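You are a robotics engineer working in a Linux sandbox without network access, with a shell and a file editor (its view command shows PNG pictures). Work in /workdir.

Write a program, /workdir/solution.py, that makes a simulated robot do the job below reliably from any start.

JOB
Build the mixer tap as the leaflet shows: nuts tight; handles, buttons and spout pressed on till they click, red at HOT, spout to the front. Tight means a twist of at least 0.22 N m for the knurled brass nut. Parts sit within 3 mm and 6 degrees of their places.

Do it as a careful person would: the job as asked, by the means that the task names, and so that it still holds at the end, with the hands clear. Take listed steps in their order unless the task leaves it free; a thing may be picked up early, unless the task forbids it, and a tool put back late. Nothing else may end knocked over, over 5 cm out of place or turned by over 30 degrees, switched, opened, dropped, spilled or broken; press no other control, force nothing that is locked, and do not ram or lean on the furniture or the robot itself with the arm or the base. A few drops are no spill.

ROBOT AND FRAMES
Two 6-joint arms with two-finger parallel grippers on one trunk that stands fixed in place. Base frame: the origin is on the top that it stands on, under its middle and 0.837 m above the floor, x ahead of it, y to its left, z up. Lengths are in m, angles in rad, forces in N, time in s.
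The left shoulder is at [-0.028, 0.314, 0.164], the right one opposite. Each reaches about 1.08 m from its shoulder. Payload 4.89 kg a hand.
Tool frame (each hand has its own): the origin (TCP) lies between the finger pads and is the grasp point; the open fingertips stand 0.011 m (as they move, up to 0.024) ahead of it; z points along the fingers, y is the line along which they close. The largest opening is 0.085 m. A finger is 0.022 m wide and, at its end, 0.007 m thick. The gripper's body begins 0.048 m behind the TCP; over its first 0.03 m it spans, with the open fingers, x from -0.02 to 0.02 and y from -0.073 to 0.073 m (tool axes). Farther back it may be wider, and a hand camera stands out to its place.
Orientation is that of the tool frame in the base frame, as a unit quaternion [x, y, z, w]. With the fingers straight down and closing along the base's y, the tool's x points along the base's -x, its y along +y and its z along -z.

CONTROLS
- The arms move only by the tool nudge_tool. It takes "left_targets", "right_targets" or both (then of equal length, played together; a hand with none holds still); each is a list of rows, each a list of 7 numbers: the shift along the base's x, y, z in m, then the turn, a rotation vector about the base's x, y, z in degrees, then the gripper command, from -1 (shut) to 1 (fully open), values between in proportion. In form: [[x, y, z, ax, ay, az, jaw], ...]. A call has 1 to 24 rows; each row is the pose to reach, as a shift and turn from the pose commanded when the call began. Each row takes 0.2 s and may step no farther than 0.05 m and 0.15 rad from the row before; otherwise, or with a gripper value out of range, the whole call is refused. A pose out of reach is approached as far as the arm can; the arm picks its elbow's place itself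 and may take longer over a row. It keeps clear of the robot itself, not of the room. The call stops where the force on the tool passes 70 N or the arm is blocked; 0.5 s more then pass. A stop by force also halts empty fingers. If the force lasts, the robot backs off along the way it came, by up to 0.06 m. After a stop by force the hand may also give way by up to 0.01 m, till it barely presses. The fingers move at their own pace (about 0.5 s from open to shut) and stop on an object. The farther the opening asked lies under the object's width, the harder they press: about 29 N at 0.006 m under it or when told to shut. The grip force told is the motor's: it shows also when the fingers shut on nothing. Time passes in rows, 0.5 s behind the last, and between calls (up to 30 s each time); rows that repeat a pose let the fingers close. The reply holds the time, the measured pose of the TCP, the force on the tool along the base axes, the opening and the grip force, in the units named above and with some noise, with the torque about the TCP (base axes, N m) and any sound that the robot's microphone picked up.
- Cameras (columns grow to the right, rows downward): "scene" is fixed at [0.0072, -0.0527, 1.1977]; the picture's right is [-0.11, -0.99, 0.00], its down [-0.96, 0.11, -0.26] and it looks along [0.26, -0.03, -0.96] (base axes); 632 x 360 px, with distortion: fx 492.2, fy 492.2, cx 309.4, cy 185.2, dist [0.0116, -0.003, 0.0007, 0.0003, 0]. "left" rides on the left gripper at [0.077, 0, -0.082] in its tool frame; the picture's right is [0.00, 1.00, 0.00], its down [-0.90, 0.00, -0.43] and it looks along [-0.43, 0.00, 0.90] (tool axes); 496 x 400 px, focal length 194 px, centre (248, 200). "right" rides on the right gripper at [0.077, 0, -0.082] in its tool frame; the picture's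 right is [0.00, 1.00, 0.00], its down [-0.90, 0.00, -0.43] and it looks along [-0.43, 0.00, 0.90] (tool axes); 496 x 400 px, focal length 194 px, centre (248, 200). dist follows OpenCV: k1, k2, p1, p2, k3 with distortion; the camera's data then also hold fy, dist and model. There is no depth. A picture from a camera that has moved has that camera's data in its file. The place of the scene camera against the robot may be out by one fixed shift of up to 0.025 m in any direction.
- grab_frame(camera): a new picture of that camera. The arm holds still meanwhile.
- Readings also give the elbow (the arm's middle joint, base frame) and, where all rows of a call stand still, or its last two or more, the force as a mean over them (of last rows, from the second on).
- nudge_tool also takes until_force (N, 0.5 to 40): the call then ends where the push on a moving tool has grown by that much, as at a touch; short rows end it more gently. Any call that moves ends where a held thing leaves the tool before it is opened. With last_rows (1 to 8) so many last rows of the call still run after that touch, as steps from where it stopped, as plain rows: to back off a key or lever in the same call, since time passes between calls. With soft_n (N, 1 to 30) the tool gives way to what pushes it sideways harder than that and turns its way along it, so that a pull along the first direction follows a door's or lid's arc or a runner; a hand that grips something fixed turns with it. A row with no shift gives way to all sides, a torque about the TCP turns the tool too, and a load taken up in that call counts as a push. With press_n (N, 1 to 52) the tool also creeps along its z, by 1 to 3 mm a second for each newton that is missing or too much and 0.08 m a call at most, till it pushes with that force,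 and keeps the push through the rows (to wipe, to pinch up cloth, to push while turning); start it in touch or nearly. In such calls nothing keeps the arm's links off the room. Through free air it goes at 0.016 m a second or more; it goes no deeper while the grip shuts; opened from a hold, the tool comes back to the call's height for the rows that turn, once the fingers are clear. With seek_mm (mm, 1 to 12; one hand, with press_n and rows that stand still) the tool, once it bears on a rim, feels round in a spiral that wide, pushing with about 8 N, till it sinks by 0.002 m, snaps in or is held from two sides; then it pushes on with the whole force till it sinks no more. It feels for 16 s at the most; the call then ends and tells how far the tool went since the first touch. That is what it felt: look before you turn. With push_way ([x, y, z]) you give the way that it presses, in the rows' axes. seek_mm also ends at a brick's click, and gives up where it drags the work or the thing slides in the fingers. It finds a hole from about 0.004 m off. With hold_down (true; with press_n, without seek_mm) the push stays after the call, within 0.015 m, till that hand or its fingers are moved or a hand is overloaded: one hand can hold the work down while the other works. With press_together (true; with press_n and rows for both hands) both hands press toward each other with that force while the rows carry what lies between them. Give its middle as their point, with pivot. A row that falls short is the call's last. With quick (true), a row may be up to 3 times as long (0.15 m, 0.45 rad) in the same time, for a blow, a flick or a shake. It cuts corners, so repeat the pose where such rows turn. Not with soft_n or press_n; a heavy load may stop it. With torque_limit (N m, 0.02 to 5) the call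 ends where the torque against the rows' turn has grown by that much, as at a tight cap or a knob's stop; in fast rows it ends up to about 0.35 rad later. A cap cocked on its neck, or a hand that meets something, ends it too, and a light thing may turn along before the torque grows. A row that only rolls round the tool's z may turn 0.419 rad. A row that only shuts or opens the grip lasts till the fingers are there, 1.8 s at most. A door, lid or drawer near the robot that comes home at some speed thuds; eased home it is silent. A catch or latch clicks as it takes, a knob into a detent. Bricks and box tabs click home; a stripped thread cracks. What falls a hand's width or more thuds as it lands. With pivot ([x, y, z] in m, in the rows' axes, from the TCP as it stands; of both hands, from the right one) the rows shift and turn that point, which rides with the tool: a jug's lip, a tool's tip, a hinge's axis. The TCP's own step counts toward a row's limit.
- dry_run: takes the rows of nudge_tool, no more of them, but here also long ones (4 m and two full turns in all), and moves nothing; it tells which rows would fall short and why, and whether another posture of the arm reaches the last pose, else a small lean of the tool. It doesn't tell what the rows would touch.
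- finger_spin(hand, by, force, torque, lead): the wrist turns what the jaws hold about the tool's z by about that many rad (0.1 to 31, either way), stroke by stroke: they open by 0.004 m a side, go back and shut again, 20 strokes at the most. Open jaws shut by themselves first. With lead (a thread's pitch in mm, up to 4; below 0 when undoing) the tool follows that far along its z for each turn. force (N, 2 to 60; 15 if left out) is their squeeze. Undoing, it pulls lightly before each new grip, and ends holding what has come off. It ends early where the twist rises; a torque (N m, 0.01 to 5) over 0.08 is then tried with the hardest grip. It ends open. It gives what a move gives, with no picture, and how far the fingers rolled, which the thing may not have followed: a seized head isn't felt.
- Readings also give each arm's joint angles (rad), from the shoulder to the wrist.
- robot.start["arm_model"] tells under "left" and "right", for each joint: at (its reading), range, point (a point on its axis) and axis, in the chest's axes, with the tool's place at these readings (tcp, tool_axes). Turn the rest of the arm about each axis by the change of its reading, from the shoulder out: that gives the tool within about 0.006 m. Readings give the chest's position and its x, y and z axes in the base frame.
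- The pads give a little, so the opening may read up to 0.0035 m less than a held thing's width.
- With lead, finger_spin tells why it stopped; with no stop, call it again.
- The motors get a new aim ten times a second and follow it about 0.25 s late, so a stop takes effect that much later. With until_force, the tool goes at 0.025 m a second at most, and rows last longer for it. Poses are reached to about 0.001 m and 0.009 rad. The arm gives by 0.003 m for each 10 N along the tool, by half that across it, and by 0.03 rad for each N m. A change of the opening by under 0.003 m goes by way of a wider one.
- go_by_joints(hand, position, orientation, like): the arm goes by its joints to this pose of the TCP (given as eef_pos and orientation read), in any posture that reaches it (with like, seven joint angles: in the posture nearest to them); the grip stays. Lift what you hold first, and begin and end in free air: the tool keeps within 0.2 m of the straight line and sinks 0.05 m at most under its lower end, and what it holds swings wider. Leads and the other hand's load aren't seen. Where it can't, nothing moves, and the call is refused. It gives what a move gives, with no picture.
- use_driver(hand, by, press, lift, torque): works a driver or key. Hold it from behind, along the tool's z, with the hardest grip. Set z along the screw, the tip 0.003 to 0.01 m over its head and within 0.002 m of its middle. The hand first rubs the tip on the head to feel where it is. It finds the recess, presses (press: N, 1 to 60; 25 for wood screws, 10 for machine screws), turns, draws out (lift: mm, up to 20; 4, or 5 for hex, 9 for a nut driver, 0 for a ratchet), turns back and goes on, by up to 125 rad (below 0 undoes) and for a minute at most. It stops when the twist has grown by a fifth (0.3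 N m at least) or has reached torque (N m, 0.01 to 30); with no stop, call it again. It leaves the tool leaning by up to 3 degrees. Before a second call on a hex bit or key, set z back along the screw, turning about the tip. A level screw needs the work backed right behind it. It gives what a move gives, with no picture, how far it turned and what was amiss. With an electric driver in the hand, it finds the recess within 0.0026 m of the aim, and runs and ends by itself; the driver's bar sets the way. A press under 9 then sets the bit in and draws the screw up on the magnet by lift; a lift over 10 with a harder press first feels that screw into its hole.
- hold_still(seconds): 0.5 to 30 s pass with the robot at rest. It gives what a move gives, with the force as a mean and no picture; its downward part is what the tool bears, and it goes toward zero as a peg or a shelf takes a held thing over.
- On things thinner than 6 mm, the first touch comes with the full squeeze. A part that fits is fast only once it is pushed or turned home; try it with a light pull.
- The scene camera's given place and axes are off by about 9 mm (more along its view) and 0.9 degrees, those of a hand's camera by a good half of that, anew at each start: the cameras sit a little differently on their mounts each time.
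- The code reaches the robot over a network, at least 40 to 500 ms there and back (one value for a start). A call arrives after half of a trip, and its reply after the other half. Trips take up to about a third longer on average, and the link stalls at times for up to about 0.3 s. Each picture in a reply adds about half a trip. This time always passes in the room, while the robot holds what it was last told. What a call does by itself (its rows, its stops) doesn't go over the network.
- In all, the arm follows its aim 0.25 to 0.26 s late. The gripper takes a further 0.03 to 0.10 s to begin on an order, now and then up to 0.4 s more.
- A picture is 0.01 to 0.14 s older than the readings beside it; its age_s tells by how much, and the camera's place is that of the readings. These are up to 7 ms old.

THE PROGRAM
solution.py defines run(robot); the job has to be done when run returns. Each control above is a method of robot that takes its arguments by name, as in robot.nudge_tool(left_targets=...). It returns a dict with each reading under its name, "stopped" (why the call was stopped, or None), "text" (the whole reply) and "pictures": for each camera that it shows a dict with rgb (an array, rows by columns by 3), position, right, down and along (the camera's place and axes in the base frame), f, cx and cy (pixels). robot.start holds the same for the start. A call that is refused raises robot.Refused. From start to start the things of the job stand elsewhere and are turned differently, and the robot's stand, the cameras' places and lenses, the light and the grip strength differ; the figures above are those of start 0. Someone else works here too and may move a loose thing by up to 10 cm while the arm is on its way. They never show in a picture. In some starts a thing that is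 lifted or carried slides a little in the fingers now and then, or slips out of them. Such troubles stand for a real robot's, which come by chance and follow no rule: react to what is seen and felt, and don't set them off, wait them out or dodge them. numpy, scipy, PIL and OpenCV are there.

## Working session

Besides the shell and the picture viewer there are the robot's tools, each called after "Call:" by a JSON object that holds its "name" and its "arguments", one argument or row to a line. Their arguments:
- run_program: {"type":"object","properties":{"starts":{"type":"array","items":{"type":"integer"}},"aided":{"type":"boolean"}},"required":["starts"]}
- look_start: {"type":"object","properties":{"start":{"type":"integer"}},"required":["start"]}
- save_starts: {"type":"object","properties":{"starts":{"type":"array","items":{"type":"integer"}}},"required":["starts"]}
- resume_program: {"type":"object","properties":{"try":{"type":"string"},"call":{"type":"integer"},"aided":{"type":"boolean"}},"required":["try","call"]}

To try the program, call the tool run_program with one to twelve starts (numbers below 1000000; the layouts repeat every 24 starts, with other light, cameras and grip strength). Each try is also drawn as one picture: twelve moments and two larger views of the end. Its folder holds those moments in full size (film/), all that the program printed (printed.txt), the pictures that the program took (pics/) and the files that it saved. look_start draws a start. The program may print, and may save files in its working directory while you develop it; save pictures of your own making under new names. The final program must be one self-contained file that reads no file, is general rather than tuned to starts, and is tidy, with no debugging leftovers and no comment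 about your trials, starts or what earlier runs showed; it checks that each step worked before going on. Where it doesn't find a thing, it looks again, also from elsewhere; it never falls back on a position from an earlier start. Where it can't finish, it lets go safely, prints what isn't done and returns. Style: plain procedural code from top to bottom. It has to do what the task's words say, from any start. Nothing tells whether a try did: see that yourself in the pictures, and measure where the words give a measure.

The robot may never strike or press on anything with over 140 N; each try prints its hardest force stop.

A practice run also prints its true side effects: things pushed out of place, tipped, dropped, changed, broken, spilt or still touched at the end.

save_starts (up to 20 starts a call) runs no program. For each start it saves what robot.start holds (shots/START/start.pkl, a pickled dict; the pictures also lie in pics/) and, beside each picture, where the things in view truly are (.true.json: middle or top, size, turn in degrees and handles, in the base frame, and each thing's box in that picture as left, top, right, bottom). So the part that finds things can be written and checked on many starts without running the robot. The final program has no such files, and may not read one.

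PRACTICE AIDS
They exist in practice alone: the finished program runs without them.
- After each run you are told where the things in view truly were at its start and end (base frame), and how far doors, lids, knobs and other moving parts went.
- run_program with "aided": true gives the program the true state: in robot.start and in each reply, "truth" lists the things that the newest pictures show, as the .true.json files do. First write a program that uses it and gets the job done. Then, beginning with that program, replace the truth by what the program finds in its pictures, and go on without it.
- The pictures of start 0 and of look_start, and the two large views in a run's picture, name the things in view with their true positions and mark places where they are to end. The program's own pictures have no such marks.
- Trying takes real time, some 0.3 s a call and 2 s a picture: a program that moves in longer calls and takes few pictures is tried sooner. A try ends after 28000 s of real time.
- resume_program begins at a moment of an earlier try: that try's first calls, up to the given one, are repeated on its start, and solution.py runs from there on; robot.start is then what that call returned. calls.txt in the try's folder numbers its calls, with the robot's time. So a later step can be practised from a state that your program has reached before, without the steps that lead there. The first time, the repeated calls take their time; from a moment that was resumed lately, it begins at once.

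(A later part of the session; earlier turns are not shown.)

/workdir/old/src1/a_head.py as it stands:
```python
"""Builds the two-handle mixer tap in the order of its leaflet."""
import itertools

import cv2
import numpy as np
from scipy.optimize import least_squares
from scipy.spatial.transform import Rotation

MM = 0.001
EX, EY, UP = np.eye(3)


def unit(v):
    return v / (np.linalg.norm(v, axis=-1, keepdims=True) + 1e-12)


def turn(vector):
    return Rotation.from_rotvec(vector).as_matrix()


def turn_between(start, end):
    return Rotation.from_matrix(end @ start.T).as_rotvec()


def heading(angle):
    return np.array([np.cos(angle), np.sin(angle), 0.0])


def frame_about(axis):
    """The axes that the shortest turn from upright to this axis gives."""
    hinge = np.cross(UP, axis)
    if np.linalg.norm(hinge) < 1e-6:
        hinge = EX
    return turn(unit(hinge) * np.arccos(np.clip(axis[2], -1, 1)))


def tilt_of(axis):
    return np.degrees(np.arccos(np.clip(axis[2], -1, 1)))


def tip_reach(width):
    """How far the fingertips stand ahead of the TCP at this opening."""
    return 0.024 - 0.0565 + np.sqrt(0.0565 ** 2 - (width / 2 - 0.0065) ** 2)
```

```bash
cd /workdir; ls; wc -l src/*.py
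```

```text
__pycache__
build.sh
cache
calib.py
dev.py
dev0.py
devtail.py
e1.py
e2.py
e3.py
e4.py
e5.py
e6.py
e7.py
e8.py
e9.py
ev.sh
evs.sh
explib.py
fake.py
flow.py
geo.py
hs.py
hs2.py
kin.py
layouts.pkl
layouts.py
lg.sh
mc.py
mk.sh
moved.py
old
par.sh
pics
pops.py
prep.py
quick.py
rate.py
raw.sh
rect.py
rest.py
runs
sheet.py
shots
slips.py
sm.sh
solution.py
src
start0
state.py
sub.py
t1.py
t10.py
t11.py
t12.py
t13.py
t14.py
t15.py
t16.py
t17.py
t18.py
t19.py
t2.py
t20.py
t21.py
t22.py
t23.py
t24.py
t25.py
t26.py
t27.py
t28.py
t29.py
t3.py
t30.py
t31.py
t32.py
t33.py
t34.py
t4.py
t40.py
t41.py
t42.py
t43.py
t44.py
t45.py
t46.py
t47.py
t5.py
t50.py
t51.py
t52.py
t53.py
t54.py
t55.py
t56.py
t57.py
t58.py
t59.py
t6.py
t60.py
t61.py
t62.py
t63.py
t64.py
t65.py
t66.py
t67.py
t7.py
t8.py
t9.py
t_cal.py
tl.sh
track.py
truthlist.py
tt.sh
v
wall.py
x1.py
x2.py
x3.py
x4.py
    87 src/a_head.py
   141 src/b_robot.py
    91 src/c_kit.py
    75 src/d_room.py
   244 src/e_move.py
   125 src/f_cam.py
   100 src/g_fit.py
   296 src/h_find.py
   121 src/i_look.py
   239 src/j_grip.py
   400 src/k_steps.py
    67 src/z_run.py
  1986 total
```

```bash
cd /workdir; cat src/k_steps.py
```

```text
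# ---------------------------------------------------------------- taking and setting down

def look_closer(hand, plan):
    """The part as the hand sees it from over its place."""
    view, others = view_from(hand, plan.tcp, plan.tool), without(things(), plan.part)
    (part,) = slide([view], [plan.part], [EX, EY], 0.004, others)
    if abs(part.axes[2, 2]) > 0.995:
        part, score = right_way_up([view], part, others, (1.5, 1, 0.7))
    else:
        (part,), score = fit([view], [part], [EX, EY], [UP], others)
    now.loose = without(now.loose, plan.part)
    if score < 0.85 * LEAST_LIKENESS[part.kind][0] or colour_match([view], part) < 0.15 * LEAST_LIKENESS[part.kind][1]:
        now.lost_at, now.mirages = middle_of(part), now.mirages + [plan.part]
        raise Trouble(f"the {part.kind} is not where it was")
    now.loose.append(part)
    if dot(part.axes[:, 2], plan.part.axes[:, 2]) < -0.9:
        raise Trouble(f"the {part.kind} lies the other way up")
    return part


def take(plan):
    hand, hold = plan.hand, hold_for(plan.part)
    width, now.jaw[hand] = GRIPS[hold][0], plan.opening
    now.failed.append((plan.tcp, plan.tool))
    part = look_closer(hand, plan)
    spin = part.axes @ plan.part.axes.T
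    plan.tcp, plan.tool = part.origin + spin @ (plan.tcp - plan.part.origin), spin @ plan.tool
    now.plan, now.lost_at, plan.part, plan.least_width = plan, middle_of(part), part, width - 0.0045
    straight(hand, level(plan.tcp) + now.aim[hand][0] * UP, plan.tool)
    come_down(hand, plan.tcp, plan.tool)
    set_jaw(hand, 0)
    if not plan.least_width < width_of(hand) < width + (0.0095 if hold == "handle" and not plan.to_seat else 0.0035):
        let_go(hand, max(plan.opening, width_of(hand) + RELEASE))
        raise Trouble(f"the fingers did not get the {part.kind}")
    tcp, tool = pose_of(hand)
    load = shifted(part, -tool.T @ tcp, tool.T)
    load = shifted(load, np.zeros(3), turn(turn_between(load.axes, plan.tool.T @ part.axes) * [1, 0, 1]), tip_reach(width) * UP)
    now.loose, now.load, now.lost_at = without(now.loose, part), shifted(load, -load.origin * EY), None
    now.failed.pop()
    straight(hand, now.aim[hand][0] + 0.02 * UP, step=0.005)


def let_go(hand, opening):
    now.load = None
    set_jaw(hand, opening)
    lift_clear(hand)


def tool_for(goal, tool):
    """The tool's axes, near to these, in which it holds its load as the goal stands."""
    tool = Rotation.align_vectors(goal.axes[None, :, 2], (tool @ now.load.axes)[None, :, 2])[0].as_matrix() @ tool
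    if not is_round(goal):
        x = goal.axes.T @ tool @ now.load.axes[:, 0]
        tool = turn(-goal.axes[:, 2] * wrap(bearing(x), np.pi / 2)) @ tool
    return tool


def refit_load(view):
    """Follows the held part where the view clearly shows that it has slid down or swung in the fingers. Tells whether it has."""
    (held,), view.held = view.held, []
    pads, hinge, (_, low, top) = view.tcp + 0.018 * view.tool[:, 2], view.tool[:, 1], GRIPS[held.kind]
    choices = [(fit([view], [held], [], blurs=(0.7,))[1] + 0.11, held)]
    for swing, drop in itertools.product(np.arange(-42, 43, 14) * DEG, np.arange(0, min(top - low, 0.021), 0.005)):
        if held.kind != "seal" and (not swing or drop < 0.006):
            guess = shifted(held, -drop * UP, turn(hinge * swing), pads)
            (part,), score = fit([view], slide([view], [guess], [UP], 0.003), [UP], [hinge] * bool(swing), about=pads)
            if length(part.origin - held.origin) > 0.0022 or length(turn_between(part.axes, held.axes)) > 0.1:
                choices.append((score - 0.1 * bool(swing), part))
    view.held = [max(choices, key=lambda choice: choice[0])[1]]
    now.load = shifted(view.held[0], -view.tool.T @ view.tcp, view.tool.T)
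    return view.held[0] is not held


def set_down(hand, tcp, tool):
    """Lowers the load toward this pose till it touches, and lets go."""
    go(hand, tcp, tool)
    for above, step in ((0.008, 0.004), (-0.008, 0.0012), (-0.04, 0.002)):
        if not straight(hand, tcp + above * UP, step=step, until_force=3):
            break
    ease_off(hand)
    part = held_part(hand)
    now.loose.append(part)
    now.lost_at = middle_of(part)
    let_go(hand, opening_to_lay(now.load, width_of(hand)))


def put_aside(hand):
    """Stands the load on a free spot, as nearly upright as the arm can; failing that, and a spout, it goes back to where it was taken."""
    upright = np.arctan2(-now.load.axes[0, 2], -now.load.axes[2, 2])
    spots = free_spots(held_part(hand)) if now.load.kind != "spout" and abs(upright) < np.pi / 2 else []
    for share, spot in itertools.product((1, 0.5, 0), spots):
        ways = ways_to_lay(hand, now.load, width_of(hand), share * upright, spot, things())
        best = (ways.rooms - 0.0005 * abs(ways.rolls - joints_of(hand)[5])).argmax()
        if ways.rooms[best] > 0:
            return set_down(hand, ways.tcps[best], ways.tools[best])
    tool = tool_for(now.plan.part, now.plan.tool)
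    set_down(hand, now.plan.part.origin - tool @ now.load.origin, tool)


def drag(plan):
    hand, now.jaw[plan.hand] = plan.hand, 0.0
    part = look_closer(hand, plan)
    tcp, now.lost_at = plan.tcp + part.origin - plan.part.origin, middle_of(part) + plan.shift / 2
    come_down(hand, tcp + 0.008 * UP, plan.tool)
    if not straight(hand, tcp - 0.008 * UP, step=0.0012, until_force=3):
        press(hand, 6)
        straight(hand, now.aim[hand][0] + plan.shift, step=0.004, until_force=9)
        now.loose = without(now.loose, part) + [shifted(part, level(pose_of(hand)[0] - tcp))]
    lift_clear(hand)


def look_for_lost():
    """Looks at the place where something has moved or gone, if there is one."""
    place, now.lost_at = now.lost_at, None
    if place is not None:
        look_again(place, views_round(place))


# ---------------------------------------------------------------- the job

HOT, MIDDLE, COLD = 1, 2, 3
STATION_NAMES = {HOT: "at HOT", MIDDLE: "in the middle", COLD: "at COLD"}
STEPS = [("seal", HOT), ("seal", MIDDLE), ("seal", COLD), ("cartridge", HOT), ("cartridge", COLD), ("riser", MIDDLE),
         ("nut", HOT), ("nut", COLD), ("nut", MIDDLE), ("cover", HOT), ("cover", COLD), ("handle", HOT), ("handle", COLD),
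         ("red button", HOT), ("blue button", COLD), ("spring", MIDDLE), ("collar", MIDDLE), ("spout", MIDDLE)]
# For each kind, heights of its foot (mm): under which it has passed all rims, where the fingers let go, where it ends; and the push (N).
SEATS = {kind: np.array(measures) * [MM, MM, MM, 1] for kind, measures in {
    "seal": (58.7, 55.5, 42, 0), "cartridge": (52, 48, 48, 14), "riser": (52, 48, 48, 14), "nut": (56, 53, 48.5, 5),
    "cover": (50, 46, 46, 5), "handle": (88, 82, 82, 10), "red button": (109, 105, 105, 10), "blue button": (109, 105, 105, 10),
    "spring": (67.7, 63.5, 63.5, 0), "collar": (127.7, 123.5, 123.5, 0), "spout": (144, 134, 134, 12)}.items()}
# The least likeness of a fitted part's edges and of its colour.
SEATED_LIKENESS = {"cartridge": (0.52, 0.3), "riser": (0.5, 0.1), "nut": (0.58, 0.45), "cover": (0.35, 0.25), "handle": (0.27, 0.2),
                   "red button": (0.5, 0.15), "blue button": (0.5, 0.15), "spring": (0.36, 0.1), "collar": (0.42, 0.1), "spout": (0.33, 0.2)}
CLICKING = ("handle", "red button", "blue button", "spout")
ASIDES = np.vstack([ring(radius * MM, 0, count)[np.arange(count) * 4 % count] for radius, count in ((1.1, 7), (2.3, 11), (3.7, 13))])
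THREAD_PITCH, TIGHT, AMPLY_TIGHT, TIGHTEST = 0.0015, 0.22, 0.29, 0.34


def seat_of(kind, station, height):
    axes = now.tap[0].axes @ turn(UP * -np.pi / 2 * (kind == "spout"))
    return thing(kind, level(now.tap[station].origin) + height * UP, axes)


def fitted(kind, station):
    return next((part for part in stack_under(now.tap[station].origin) if part.kind == kind), None)


def views_of_station(station):
    place = level(now.tap[station].origin)
    return views_round(place + top_over(place) * UP)


def perched(views, kind, station):
    """A part that the views show on its station, seated or hanging higher up; None if they show none."""
    heights = np.arange(SEATS[kind][2], top_over(level(now.tap[station].origin)) + 0.004, 0.005)
    found = [measure(views, seat_of(kind, station, height), now.tap) for height in heights]
    found = [(sureness(views, part, score), part) for part, score in found if part.origin[2] > 0.04 and not overlap(part, now.tap)]
    sure, part = max(found, key=lambda pair: pair[0], default=(0, None))
    return part if sure > 0.9 else None


def look_on_station(kind, station):
    """Looks whether a part that is nowhere else has fallen onto its station."""
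    views, seat = views_of_station(station), seat_of(kind, station, SEATS[kind][2])
    if views and kind == "seal":
        now.tap += [seat] * bool(seal_shows(views, seat))
    elif views:
        now.loose += filter(None, [perched(views, kind, station)])


def fetch(kind, station):
    """Takes up a part of this kind in a grip that it can be fitted from; one that lies on the tap goes first.

    An awkward part is first set down elsewhere, or dragged clear.
    """
    for _ in range(6):
        if not loose(kind):
            survey()
        parts = [part for part in loose(kind) if on_slab(now.tap[0], middle_of(part))] or loose(kind)
        seat = seat_of(kind, station, SEATS[kind][1])
        plans = [plan_fitting(part, seat) for part in parts if tilt_of(part.axes) < 4 * DEG or kind == "spout"]
        if any(plans):
            return take(max(filter(None, plans), key=lambda plan: plan.merit))
        if plan := next(filter(None, map(plan_relay, sorted(parts, key=lambda part: tilt_of(part.axes)))), None):
            take(plan)
            set_down(plan.hand, plan.last_tcp, plan.last_tool)
        elif plan := next(filter(None, map(plan_dragging, parts)), None):
            drag(plan)
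        else:
            break
        look_for_lost()
    now.loose, now.mirages = [part for part in now.loose if part.kind != kind], []
    raise Trouble(f"no {kind} can be got hold of")


def sight_tap(view):
    if not refit_tap([view]):
        now.lost_at = now.tap[0].origin
        raise Trouble("the tap is not where it was")


def guide_at(view, station):
    """The part at a station whose axis the next one has to follow, as this view shows it."""
    guide = fitted("riser", station) or fitted("cartridge", station) or now.tap[station]
    others = without(now.tap, guide)
    if guide.kind == "riser":
        (seen,), score = fit([view], [guide], [], [EX, EY], others, (3, 1.5, 1, 0.7), guide.origin)
    elif fitted("nut", station):
        return now.tap[station]
    else:
        (seen,), score = fit([view], [guide], [EX, EY], [], others)
    return seen if score > 0.35 else guide


def sight_station(hand, seat, station):
    """Looks past the load at its station, and gives the part there that is to guide it."""
    tool, place = now.plan.last_tool, now.tap[station].origin
    foot = level(place) + (top_over(place) + 0.02) * UP - 0.03 * unit(level(tool[:, 0]))
    view = view_from(hand, foot - tool @ now.load.origin, tool)
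    if refit_load(view):
        tool = seat.axes.T @ tool_for(seat, tool)
        if ways_to_seat(hand, (-(tool @ now.load.origin)[None], tool[None]), seat, things()).rooms[0] < 0:
            now.plan.to_seat = False
            raise Trouble(f"the {seat.kind} has shifted too far in the fingers")
    sight_tap(view)
    return guide_at(view, station)


def lower_onto(hand, tool, guide, station):
    """Lowers the load along its guide till it has passed all rims. Where it bears on one, it is lifted and tried a little to the side."""
    kind, socket = now.load.kind, level(now.tap[station].origin)
    passed, seated, _, push = SEATS[kind]

    def tcp_at(height):
        along = guide.origin + guide.axes[:, 2] * (height - guide.origin[2])
        return ((along + socket + height * UP) / 2 if kind == "nut" and height < 0.075 else along) - tool @ now.load.origin

    go(hand, tcp_at(top_over(socket)), tool)
    come_down(hand, tcp_at(top_over(socket) + 0.003), tool)
    lowest, centre, aside, asides = 1.0, np.zeros(3), np.zeros(3), list(ASIDES)
    for _ in range(36 if kind == "spout" else 22):
        if straight(hand, tcp_at(seated - (0.005 if kind in CLICKING else 0.009)) + centre + aside, tool, step=0.0012, until_force=3.5) and kind not in CLICKING:
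            raise Trouble(f"the {kind} met no seat")
        if push and not now.clicked:
            press(hand, push)
        height, force = held_part(hand).origin[2], force_on(hand)
        if height < passed or now.clicked:
            return
        if height < lowest - 0.002:
            lowest, centre, aside, asides = height, centre + aside, np.zeros(3), list(ASIDES)
        if force[2] < 2 and length(level(force)) > 1.8:
            centre += 0.0006 * unit(level(force))
        elif force[2] > push / 2 or not push:
            if not asides:
                break
            aside = asides.pop(0)
            lifted = level(now.aim[hand][0]) + tcp_at(height + 0.003) * UP
            play(hand, [(lifted, tool)] + [(tcp_at(height + 0.003) + centre + aside, tool)] * 2)
    raise Trouble(f"the {kind} does not go down to its seat")


def press_till_click(hand, pushes):
    for push in pushes:
        press(hand, push)
        if now.clicked:
            return


def press_home(hand, opening):
    """Presses the load on, and lets go. The fingers draw back as they open, so the push is eased only meanwhile."""
    press_till_click(hand, (14, 21))
    now.load, now.jaw[hand] = None, opening
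    straight(hand, now.aim[hand][0] + 0.002 * UP, step=0.0011)


def press_from_above(hand, part):
    """Presses on a part's top with the shut fingertips till it clicks."""
    tool = now.aim[hand][1]
    tip = tool[:, 2] * tip_reach(0) - tool[:, 0] * 0.008 * np.clip(5 * tool[2, 0], -1, 1)
    tcp = part.origin + part.shape.height * UP - tip
    straight(hand, level(tcp) + max(now.aim[hand][0][2], tcp[2] + 0.02) * UP)
    set_jaw(hand, 0)
    come_down(hand, tcp + 0.006 * UP, tool)
    if not straight(hand, tcp - 0.004 * UP, step=0.0012, until_force=3.5):
        press_till_click(hand, (13, 19, 25, 32))
    straight(hand, tcp + 0.02 * UP, step=0.005)
    let_go(hand, GRIPS[part.kind][0] + RELEASE)


def fit_part(kind, station):
    if not now.load:
        fetch(kind, station)
    hand, opening = now.busy, GRIPS[kind][0] + RELEASE
    guide = sight_station(hand, seat_of(kind, station, SEATS[kind][1]), station)
    seat, now.clicked = seat_of(kind, station, SEATS[kind][1 if kind == "nut" else 2]), False
    lower_onto(hand, tool_for(seat, now.plan.last_tool), guide, station)
    if kind in CLICKING:
        press_home(hand, opening)
    else:
        ease_off(hand)
    now.loose.append(seat)
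    let_go(hand, opening)
    if kind in CLICKING and not now.clicked:
        if kind != "spout":
            press_from_above(hand, seat)
        if not now.clicked:
            raise Trouble(f"the {kind} does not click on")
    now.loose, now.tap = without(now.loose, seat), now.tap + [seat]


def seal_shows(views, seal):
    """Whether a seal's colour shows in the part of its socket's bore that the views see."""
    points, reds = level(seal.origin) + ring(0.0065, 0.048, 24), []
    for view in views:
        at_rim = points + (view.place - points) * 0.008 / (view.place[2] - 0.048)
        shown = in_sight(view, points) & (length(level(at_rim - seal.origin)) < 0.0097)
        reds += list((sample(view.planes, project(view, points)[None])[0] - now.tint[view.hand])[shown, 1])
    return len(reds) > 3 and np.median(reds) > 0.6


def shows_seated(views, kind, station):
    refit_tap(views)
    part = fitted(kind, station)
    if kind == "seal":
        return seal_shows(views, part)
    others, (edges, colour) = without(now.tap, part), SEATED_LIKENESS[kind]
    (seen,), score = fit(views, slide(views, [part], [UP], 0.003, others), [UP], [], others)
    return score > edges and abs(seen.origin[2] - part.origin[2]) < (0.004 if kind == "nut" else 0.0028) and colour_match(views, seen) > colour


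def check_seated(kind, station):
    """Looks whether a fitted part is in its place; if it does not show there and turns up elsewhere, it counts as loose again."""
    if shows_seated([take_view(now.busy)], kind, station):
        return
    views = views_of_station(station)
    if not views or shows_seated(views, kind, station):
        return
    part, wanting = fitted(kind, station), missing(kind)
    now.tap = without(now.tap, part)
    seen = kind != "seal" and perched(views, kind, station)
    if not seen:
        look_again(part.origin, views)
    elif length(seen.origin - part.origin) > 0.004 or tilt_of(seen.axes) > 7 * DEG:
        now.loose.append(seen)
    if missing(kind) <= wanting:
        raise Trouble(f"the {kind} has not stayed in its place")
    if not seen:
        print(f"The {kind} {STATION_NAMES[station]} was felt to seat, but does not show well.")
    now.tap.append(seat_of(kind, station, part.origin[2]))


def twist_on(hand, axis):
    """The torque about the upright through this point with which the fingers turn clockwise."""
    return now.reading[hand + "_torque"][2] + np.cross(pose_of(hand)[0] - axis, force_on(hand))[2]


def tighten(station):
    """Runs the nut down stroke by stroke, then twists it a little at a time till it bears the twist asked for."""
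    hand, tcps, tools = plan_turning(fitted("nut", station))
    width, sweep, sink = GRIPS["nut"][0], (len(tcps) - 1) * 10 * DEG, THREAD_PITCH / (2 * np.pi)
    now.jaw[hand] = width + RELEASE
    sight_tap(view_from(hand, fitted("nut", station).origin + tcps[0], tools[0]))
    nut = fitted("nut", station)
    foot, turned, twists = nut.origin.copy(), 0.0, []
    come_down(hand, foot + tcps[0], tools[0])

    def arc(start, end, step, sink=0.0):
        angles = np.linspace(start, end, int(np.ceil(abs(end - start) / step)) + 1)
        return [(foot + turn(-UP * angle) @ tcps[0] - UP * sink * (angle - start), turn(-UP * angle) @ tools[0]) for angle in angles[1:]]

    def stroke(snug):
        """Grips, turns, lets go and turns back. Gives the angle turned and the most twist that the nut bore at rest."""
        now.jaw[hand], most = 0.0, 0.0
        if snug:
            stay(hand, 2)
            for pose in arc(0, min(sweep, 44 * DEG), 4 * DEG):
                if most < TIGHTEST:
                    play(hand, [pose] * 3)
                    most = max(most, twist_on(hand, foot))
        else:
            play(hand, [now.aim[hand]] + arc(0, sweep, 7.6 * DEG, sink), torque_limit=0.15)
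        angle, force, held = -turn_between(tools[0], pose_of(hand)[1])[2], level(force_on(hand)), width_of(hand)
        foot[:] += force * 0.0001 * (length(force) > 4) - UP * sink * angle * (foot[2] > SEATS["nut"][2])
        nut.origin[2], now.jaw[hand] = foot[2], width + RELEASE
        play(hand, [now.aim[hand]] + arc(angle, 0, 14 * DEG) + [(foot + tcps[0], tools[0])], quick=True)
        if abs(held - width) > 0.004:
            raise Trouble("the fingers did not get the nut")
        return angle, most

    snug = False
    while max(twists, default=0) < (AMPLY_TIGHT if len(twists) < 4 else TIGHT + 0.02):
        if turned > 12 * np.pi or len(twists) > 7:
            raise Trouble("the nut does not get tight")
        angle, twist = stroke(snug)
        turned, twists = turned + max(angle, 0.3), twists + [twist] * bool(twist > 0.12)
        snug = twist > 0.12 if snug else angle < sweep - 6 * DEG
    nut.origin[2] = SEATS["nut"][2]
    lift_clear(hand)
```

```bash
cd /workdir; cat src/z_run.py; cat src/a_head.py src/b_robot.py
```

```text
def begin(robot):
    now.robot, now.reading, now.busy = robot, robot.start, "left"
    now.load, now.plan, now.lost_at, now.clicked = None, None, None, False
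    now.aim = {hand: pose_of(hand) for hand in HANDS}
    now.jaw = {hand: FULL_OPENING for hand in HANDS}
    now.mount = {hand: np.zeros(6) for hand in HANDS}
    now.tray, now.tap, now.loose, now.tint = None, [], [], {}
    now.failed, now.mirages, now.chance = [], [], np.random.default_rng(0)
    now.leaflet = leaflet_block(np.array([0.49, -0.2, 0]), 0.7)


def free_hand(keep_load):
    """Takes the hand up out of the work; a load that is not to be kept is put aside."""
    hand = now.busy
    if not now.load and now.jaw[hand] == 0:
        set_jaw(hand, max(width_of(hand) + RELEASE, 0.03))
    lift_clear(hand)
    if now.load and not (keep_load and now.plan.to_seat):
        put_aside(hand)


def persist(step, *arguments):
    """Tries a step till it works, freeing the hand and looking about before each new try."""
    for attempt in range(12):
        try:
            if attempt:
                free_hand(attempt % 3)
                look_for_lost()
            return step(*arguments)
        except (Trouble, ArithmeticError, LookupError, ValueError, cv2.error) as trouble:
            last = trouble
    raise Trouble(last)


def do_step(kind, station):
    if not fitted(kind, station) and missing(kind) and not now.load:
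        look_on_station(kind, station)
    if not fitted(kind, station):
        fit_part(kind, station)
    check_seated(kind, station)
    if kind == "nut":
        tighten(station)
        check_seated(kind, station)


def clear_hands():
    free_hand(False)
    park(now.busy)


def run(robot):
    begin(robot)
    to_do = list(STEPS)
    try:
        persist(survey)
        while to_do:
            persist(do_step, *to_do[0])
            to_do.pop(0)
        print("The tap is built.")
    except Trouble as trouble:
        print(f"Stopped, as {trouble}. Not done:", ", ".join(f"{kind} {STATION_NAMES[station]}" for kind, station in to_do))
    try:
        persist(clear_hands)
    except Trouble as trouble:
        print(f"The hands are not clear, as {trouble}.")
"""Builds the two-handle mixer tap in the order of its leaflet."""
import itertools
import re
from types import SimpleNamespace

import cv2
import numpy as np
from scipy.ndimage import maximum_filter
from scipy.optimize import least_squares
from scipy.spatial.distance import cdist
from scipy.spatial.transform import Rotation

MM = 0.001
DEG = np.pi / 180
EX, EY, UP = np.eye(3)
HANDS = ("left", "right")
now = SimpleNamespace()  # what the program knows of the robot and of the things round it


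class Trouble(Exception):
    """A step did not work; it may be tried again."""


def length(v):
    return np.linalg.norm(v, axis=-1)


def unit(v):
    return v / (length(v)[..., None] + 1e-12)


def dot(a, b):
    return (a * b).sum(-1)


def wrap(angle, period=2 * np.pi):
    return (angle + period / 2) % period - period / 2


def turn(vector):
    return Rotation.from_rotvec(vector).as_matrix()


def turn_between(start, end):
    return Rotation.from_matrix(end @ start.T).as_rotvec()


def heading(angle):
    return np.stack([np.cos(angle), np.sin(angle), 0.0 * angle], -1)


def bearing(v):
    return np.arctan2(v[..., 1], v[..., 0])


def level(v):
    return v * [1, 1, 0]


def frame_about(axis):
    """Axes with this z and a level y."""
    hinge = np.cross(UP, axis)
    hinge = unit(hinge) if length(hinge) > 1e-6 else EY
    return np.column_stack([np.cross(hinge, axis), hinge, axis])


def tilt_of(axes):
    return np.arccos(np.clip(axes[2, 2], -1, 1))


def pointing(yaw, lean=0.0):
    """Tool axes: fingers down, leaning toward the yaw; the camera is on the far side from it."""
    ahead, lean = heading(np.asarray(yaw, float)), np.asarray(lean, float)[..., None]
    x, z = -ahead * np.cos(lean) - UP * np.sin(lean), ahead * np.sin(lean) - UP * np.cos(lean)
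    return np.stack([x, np.cross(z, x), z], -1)


def ring(radius, height, count=48):
    return radius * heading(np.arange(count) * 2 * np.pi / count) + height * UP


def spread(corners, step):
    """Points on the line through the corners, at most a step apart."""
    corners = np.asarray(corners, float)
    legs = [np.linspace(a, b, int(np.ceil(length(b - a) / step)), endpoint=False) for a, b in zip(corners, corners[1:])]
    return np.vstack(legs + [corners[-1:]])


# ---------------------------------------------------------------- the robot's build

SIDE = {"left": -1, "right": 1}
UPPER_ARM, FOREARM, WRIST_OUT, WRIST_ACROSS, HAND_LENGTH = 0.425, 0.392, 0.1, 0.134, 0.242
JOINT_LOW, JOINT_HIGH = np.array([[-2.94, -1.6, 0.35, -1.1, 0.35, -3.0], [2.94, 1.9, 2.73, 4.7, 2.8, 3.0]])
FULL_OPENING = 0.085
PAD_HALF_WIDTH = 0.011


def other(hand):
    return HANDS[hand == "left"]


def arm_base(hand):
    return np.array([0.06, -0.42 * SIDE[hand], 0.164])


def arm_chain(hand, joints):
    """The places of an arm's joints, from its foot to the TCP, and the tool's axes."""
    side, (swing, shoulder, elbow, wrist, bend, roll) = SIDE[hand], np.moveaxis(joints, -1, 0)[..., None]
    ahead = heading(side * swing[..., 0])
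    across = side * np.cross(UP, ahead)
    slope = shoulder + elbow - wrist
    out, below = np.cos(slope) * ahead - np.sin(slope) * UP, -np.sin(slope) * ahead - np.cos(slope) * UP
    z = np.sin(bend) * below + np.cos(bend) * across
    x = -np.cos(roll) * out - side * np.sin(roll) * np.cross(z, out)
    links = [arm_base(hand) + 0 * ahead, 0.138 * across, UPPER_ARM * (np.sin(shoulder) * ahead + np.cos(shoulder) * UP),
             -0.131 * across, FOREARM * (np.sin(shoulder + elbow) * ahead + np.cos(shoulder + elbow) * UP),
             0.127 * across, WRIST_OUT * out, HAND_LENGTH * z]
    return np.cumsum(np.stack(links, -2), -2), np.stack([x, np.cross(z, x), z], -1)


def tool_pose(hand, joints):
    chain, tool = arm_chain(hand, joints)
    return chain[..., -1, :], tool


def joints_for(hand, tcp, tool):
    """Joint angles, elbow up, for these tool poses; not a number where the arm can't take the pose."""
    side, z = SIDE[hand], tool[..., 2]
    wrist = tcp - HAND_LENGTH * z - arm_base(hand)
    with np.errstate(invalid="ignore"):
        swing = wrap(bearing(wrist) - side * np.arcsin(WRIST_ACROSS / length(level(wrist))))
        ahead = heading(swing)
        across = side * np.cross(UP, ahead)
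        below = unit(z - dot(z, across)[..., None] * across)
        out = side * np.cross(below, across)
        reach = wrist - WRIST_OUT * out
        far, high = dot(reach, ahead), reach[..., 2]
        elbow = np.arccos((far ** 2 + high ** 2 - UPPER_ARM ** 2 - FOREARM ** 2) / (2 * UPPER_ARM * FOREARM))
    shoulder = np.arctan2(far, high) - np.arctan2(FOREARM * np.sin(elbow), UPPER_ARM + FOREARM * np.cos(elbow))
    slope = np.arctan2(-out[..., 2], dot(out, ahead))
    roll = np.arctan2(-side * dot(tool[..., 0], np.cross(z, out)), -dot(tool[..., 0], out))
    joints = np.stack([side * swing, shoulder, elbow, wrap(shoulder + elbow - slope - 1.8) + 1.8,
                       np.arctan2(dot(z, below), dot(z, across)), roll + 0 * swing], -1)
    return np.where(((joints > JOINT_LOW) & (joints < JOINT_HIGH)).all(-1, keepdims=True), joints, np.nan)


def tip_reach(width):
    """How far the fingertips stand ahead of the TCP at this opening."""
    return 0.024 - 0.0565 + np.sqrt(0.0565 ** 2 - (width / 2 - 0.0065) ** 2)


def hand_boxes(width):
    """Low and high corners, in the tool frame, of boxes round the hand's +y half: six of the gripper, three behind."""
    half, tip = width / 2 / MM, tip_reach(width) / MM
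    boxes = np.array([(-11, 11, half, half + 7, tip - 38, tip), (-10, 10, half + 7, half + 13, tip - 42, tip - 6),
                      (-14, 14, half, half + 22, tip - 52, tip - 39), (-18, 18, half * 0.8, half + 33, tip - 66, tip - 46),
                      (-19, 19, half * 0.4, min(half + 45, 73), -95, tip - 66), (-20, 20, 0, 30, -100, -49),
                      (-58, -32, 0, 18, -122, -79), (60, 102, 0, 17, -117, -80), (36, 70, 0, 8, -122, -99)]) * MM
    return boxes[:, 0::2], boxes[:, 1::2]


def hand_corners(width):
    low, high = hand_boxes(width)
    corners = np.concatenate([low + (high - low) * pick for pick in itertools.product((0, 0.5, 1), (0, 1), (0, 1))])
    return np.concatenate([corners, corners * [1, -1, 1]])


# Balls along the arm: the link of the chain, how far along it, the radius.
ARM_BALLS = np.array([(link, along, radius) for link, first, last, count, radius in
                      [(0, 0, 1.15, 4, 0.064), (1, 0.12, 1, 9, 0.058), (2, -0.15, 1, 3, 0.06), (3, 0.12, 1, 9, 0.046),
                       (4, -0.1, 1.1, 4, 0.046), (5, -0.2, 1.1, 4, 0.046), (6, -0.05, 0.52, 6, 0.042)]
                      for along in np.linspace(first, last, count)])
INNER_ARM, WRIST = ARM_BALLS[:, 0] < 2, ARM_BALLS[:, 0] > 3


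def arm_balls(chain):
    link = ARM_BALLS[:, 0].astype(int)
    return chain[..., link, :] + ARM_BALLS[:, 1:2] * (chain[..., link + 1, :] - chain[..., link, :])


def with_radius(points, radius):
    return np.concatenate([points, np.broadcast_to(radius, points.shape[:-1])[..., None]], -1)


def trunk_balls():
    """The arms' feet and the camera's pole between them, as rows of x, y, z and radius."""
    feet = [(*arm_base(hand)[:2], z, r) for hand in HANDS for z, r in ((0, 0.088), (0.035, 0.086), (0.07, 0.08), (0.115, 0.078))]
    pole = [(0.02, 0, z, 0.072) for z in (0.01, 0.05, 0.09)] + [(-0.025, 0, z, 0.02) for z in np.arange(0.15, 0.7, 0.025)]
    return np.array(feet + pole)


def gap_to_boxes(points, low, high):
    """Distances from points (..., 3) to boxes; below zero inside."""
    beyond = np.maximum(low - points[..., None, :], points[..., None, :] - high)
    return length(np.maximum(beyond, 0)) + np.minimum(beyond.max(-1), 0)


def hand_gap(tcp, tool, width, balls):
    """For each tool pose, the least distance from the hand's boxes to the balls (x, y, z, radius)."""
    local = np.einsum("nmi,nij->nmj", balls[..., :3] - tcp[:, None], tool)
    local[..., 1] = abs(local[..., 1])
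    pose, ball = np.nonzero(length(local - [0.02, 0, -0.055]) - balls[..., 3] < 0.135)
    low, high = hand_boxes(width)
    gaps = np.full(len(tcp), 0.03)
    radii = np.broadcast_to(balls[..., 3], local.shape[:2])[pose, ball]
    np.minimum.at(gaps, pose, gap_to_boxes(local[pose, ball], low, high).min(-1, initial=1) - radii)
    return gaps


def ball_gap(centres, radii, balls):
    """For each set of centres (n, m, 3), the least distance from its balls to the other balls."""
    if not len(balls):
        return np.ones(len(centres))
    gaps = (cdist(centres.reshape(-1, 3), balls[:, :3]) - balls[:, 3]).min(1)
    return (gaps.reshape(centres.shape[:2]) - radii).min(1)


def robot_gap(hand, joints, width, other_joints):
    """For each posture, the room to spare between the arm and itself, the trunk and the other arm."""
    chain, tool = arm_chain(hand, joints)
    balls, radii = arm_balls(chain), ARM_BALLS[:, 2]
    other_chain, other_tool = arm_chain(other(hand), other_joints)
    other_hand = other_chain[-1] + hand_corners(FULL_OPENING)[::2] @ other_tool.T
    fixed = np.vstack([trunk_balls(), with_radius(arm_balls(other_chain), radii + 0.016), with_radius(other_hand, 0.03)])
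    folded = length(balls[:, WRIST, None] - balls[:, None, INNER_ARM]) - radii[WRIST, None] - radii[INNER_ARM] - 0.02
    outer = ARM_BALLS[:, 0] > 1
    return np.min([ball_gap(balls[:, outer], radii[outer], fixed), folded.min((1, 2)), hand_gap(chain[:, -1], tool, width, fixed) - 0.01,
                   hand_gap(chain[:, -1], tool, width, with_radius(balls, radii + 0.022)[:, ~WRIST])], 0)
```

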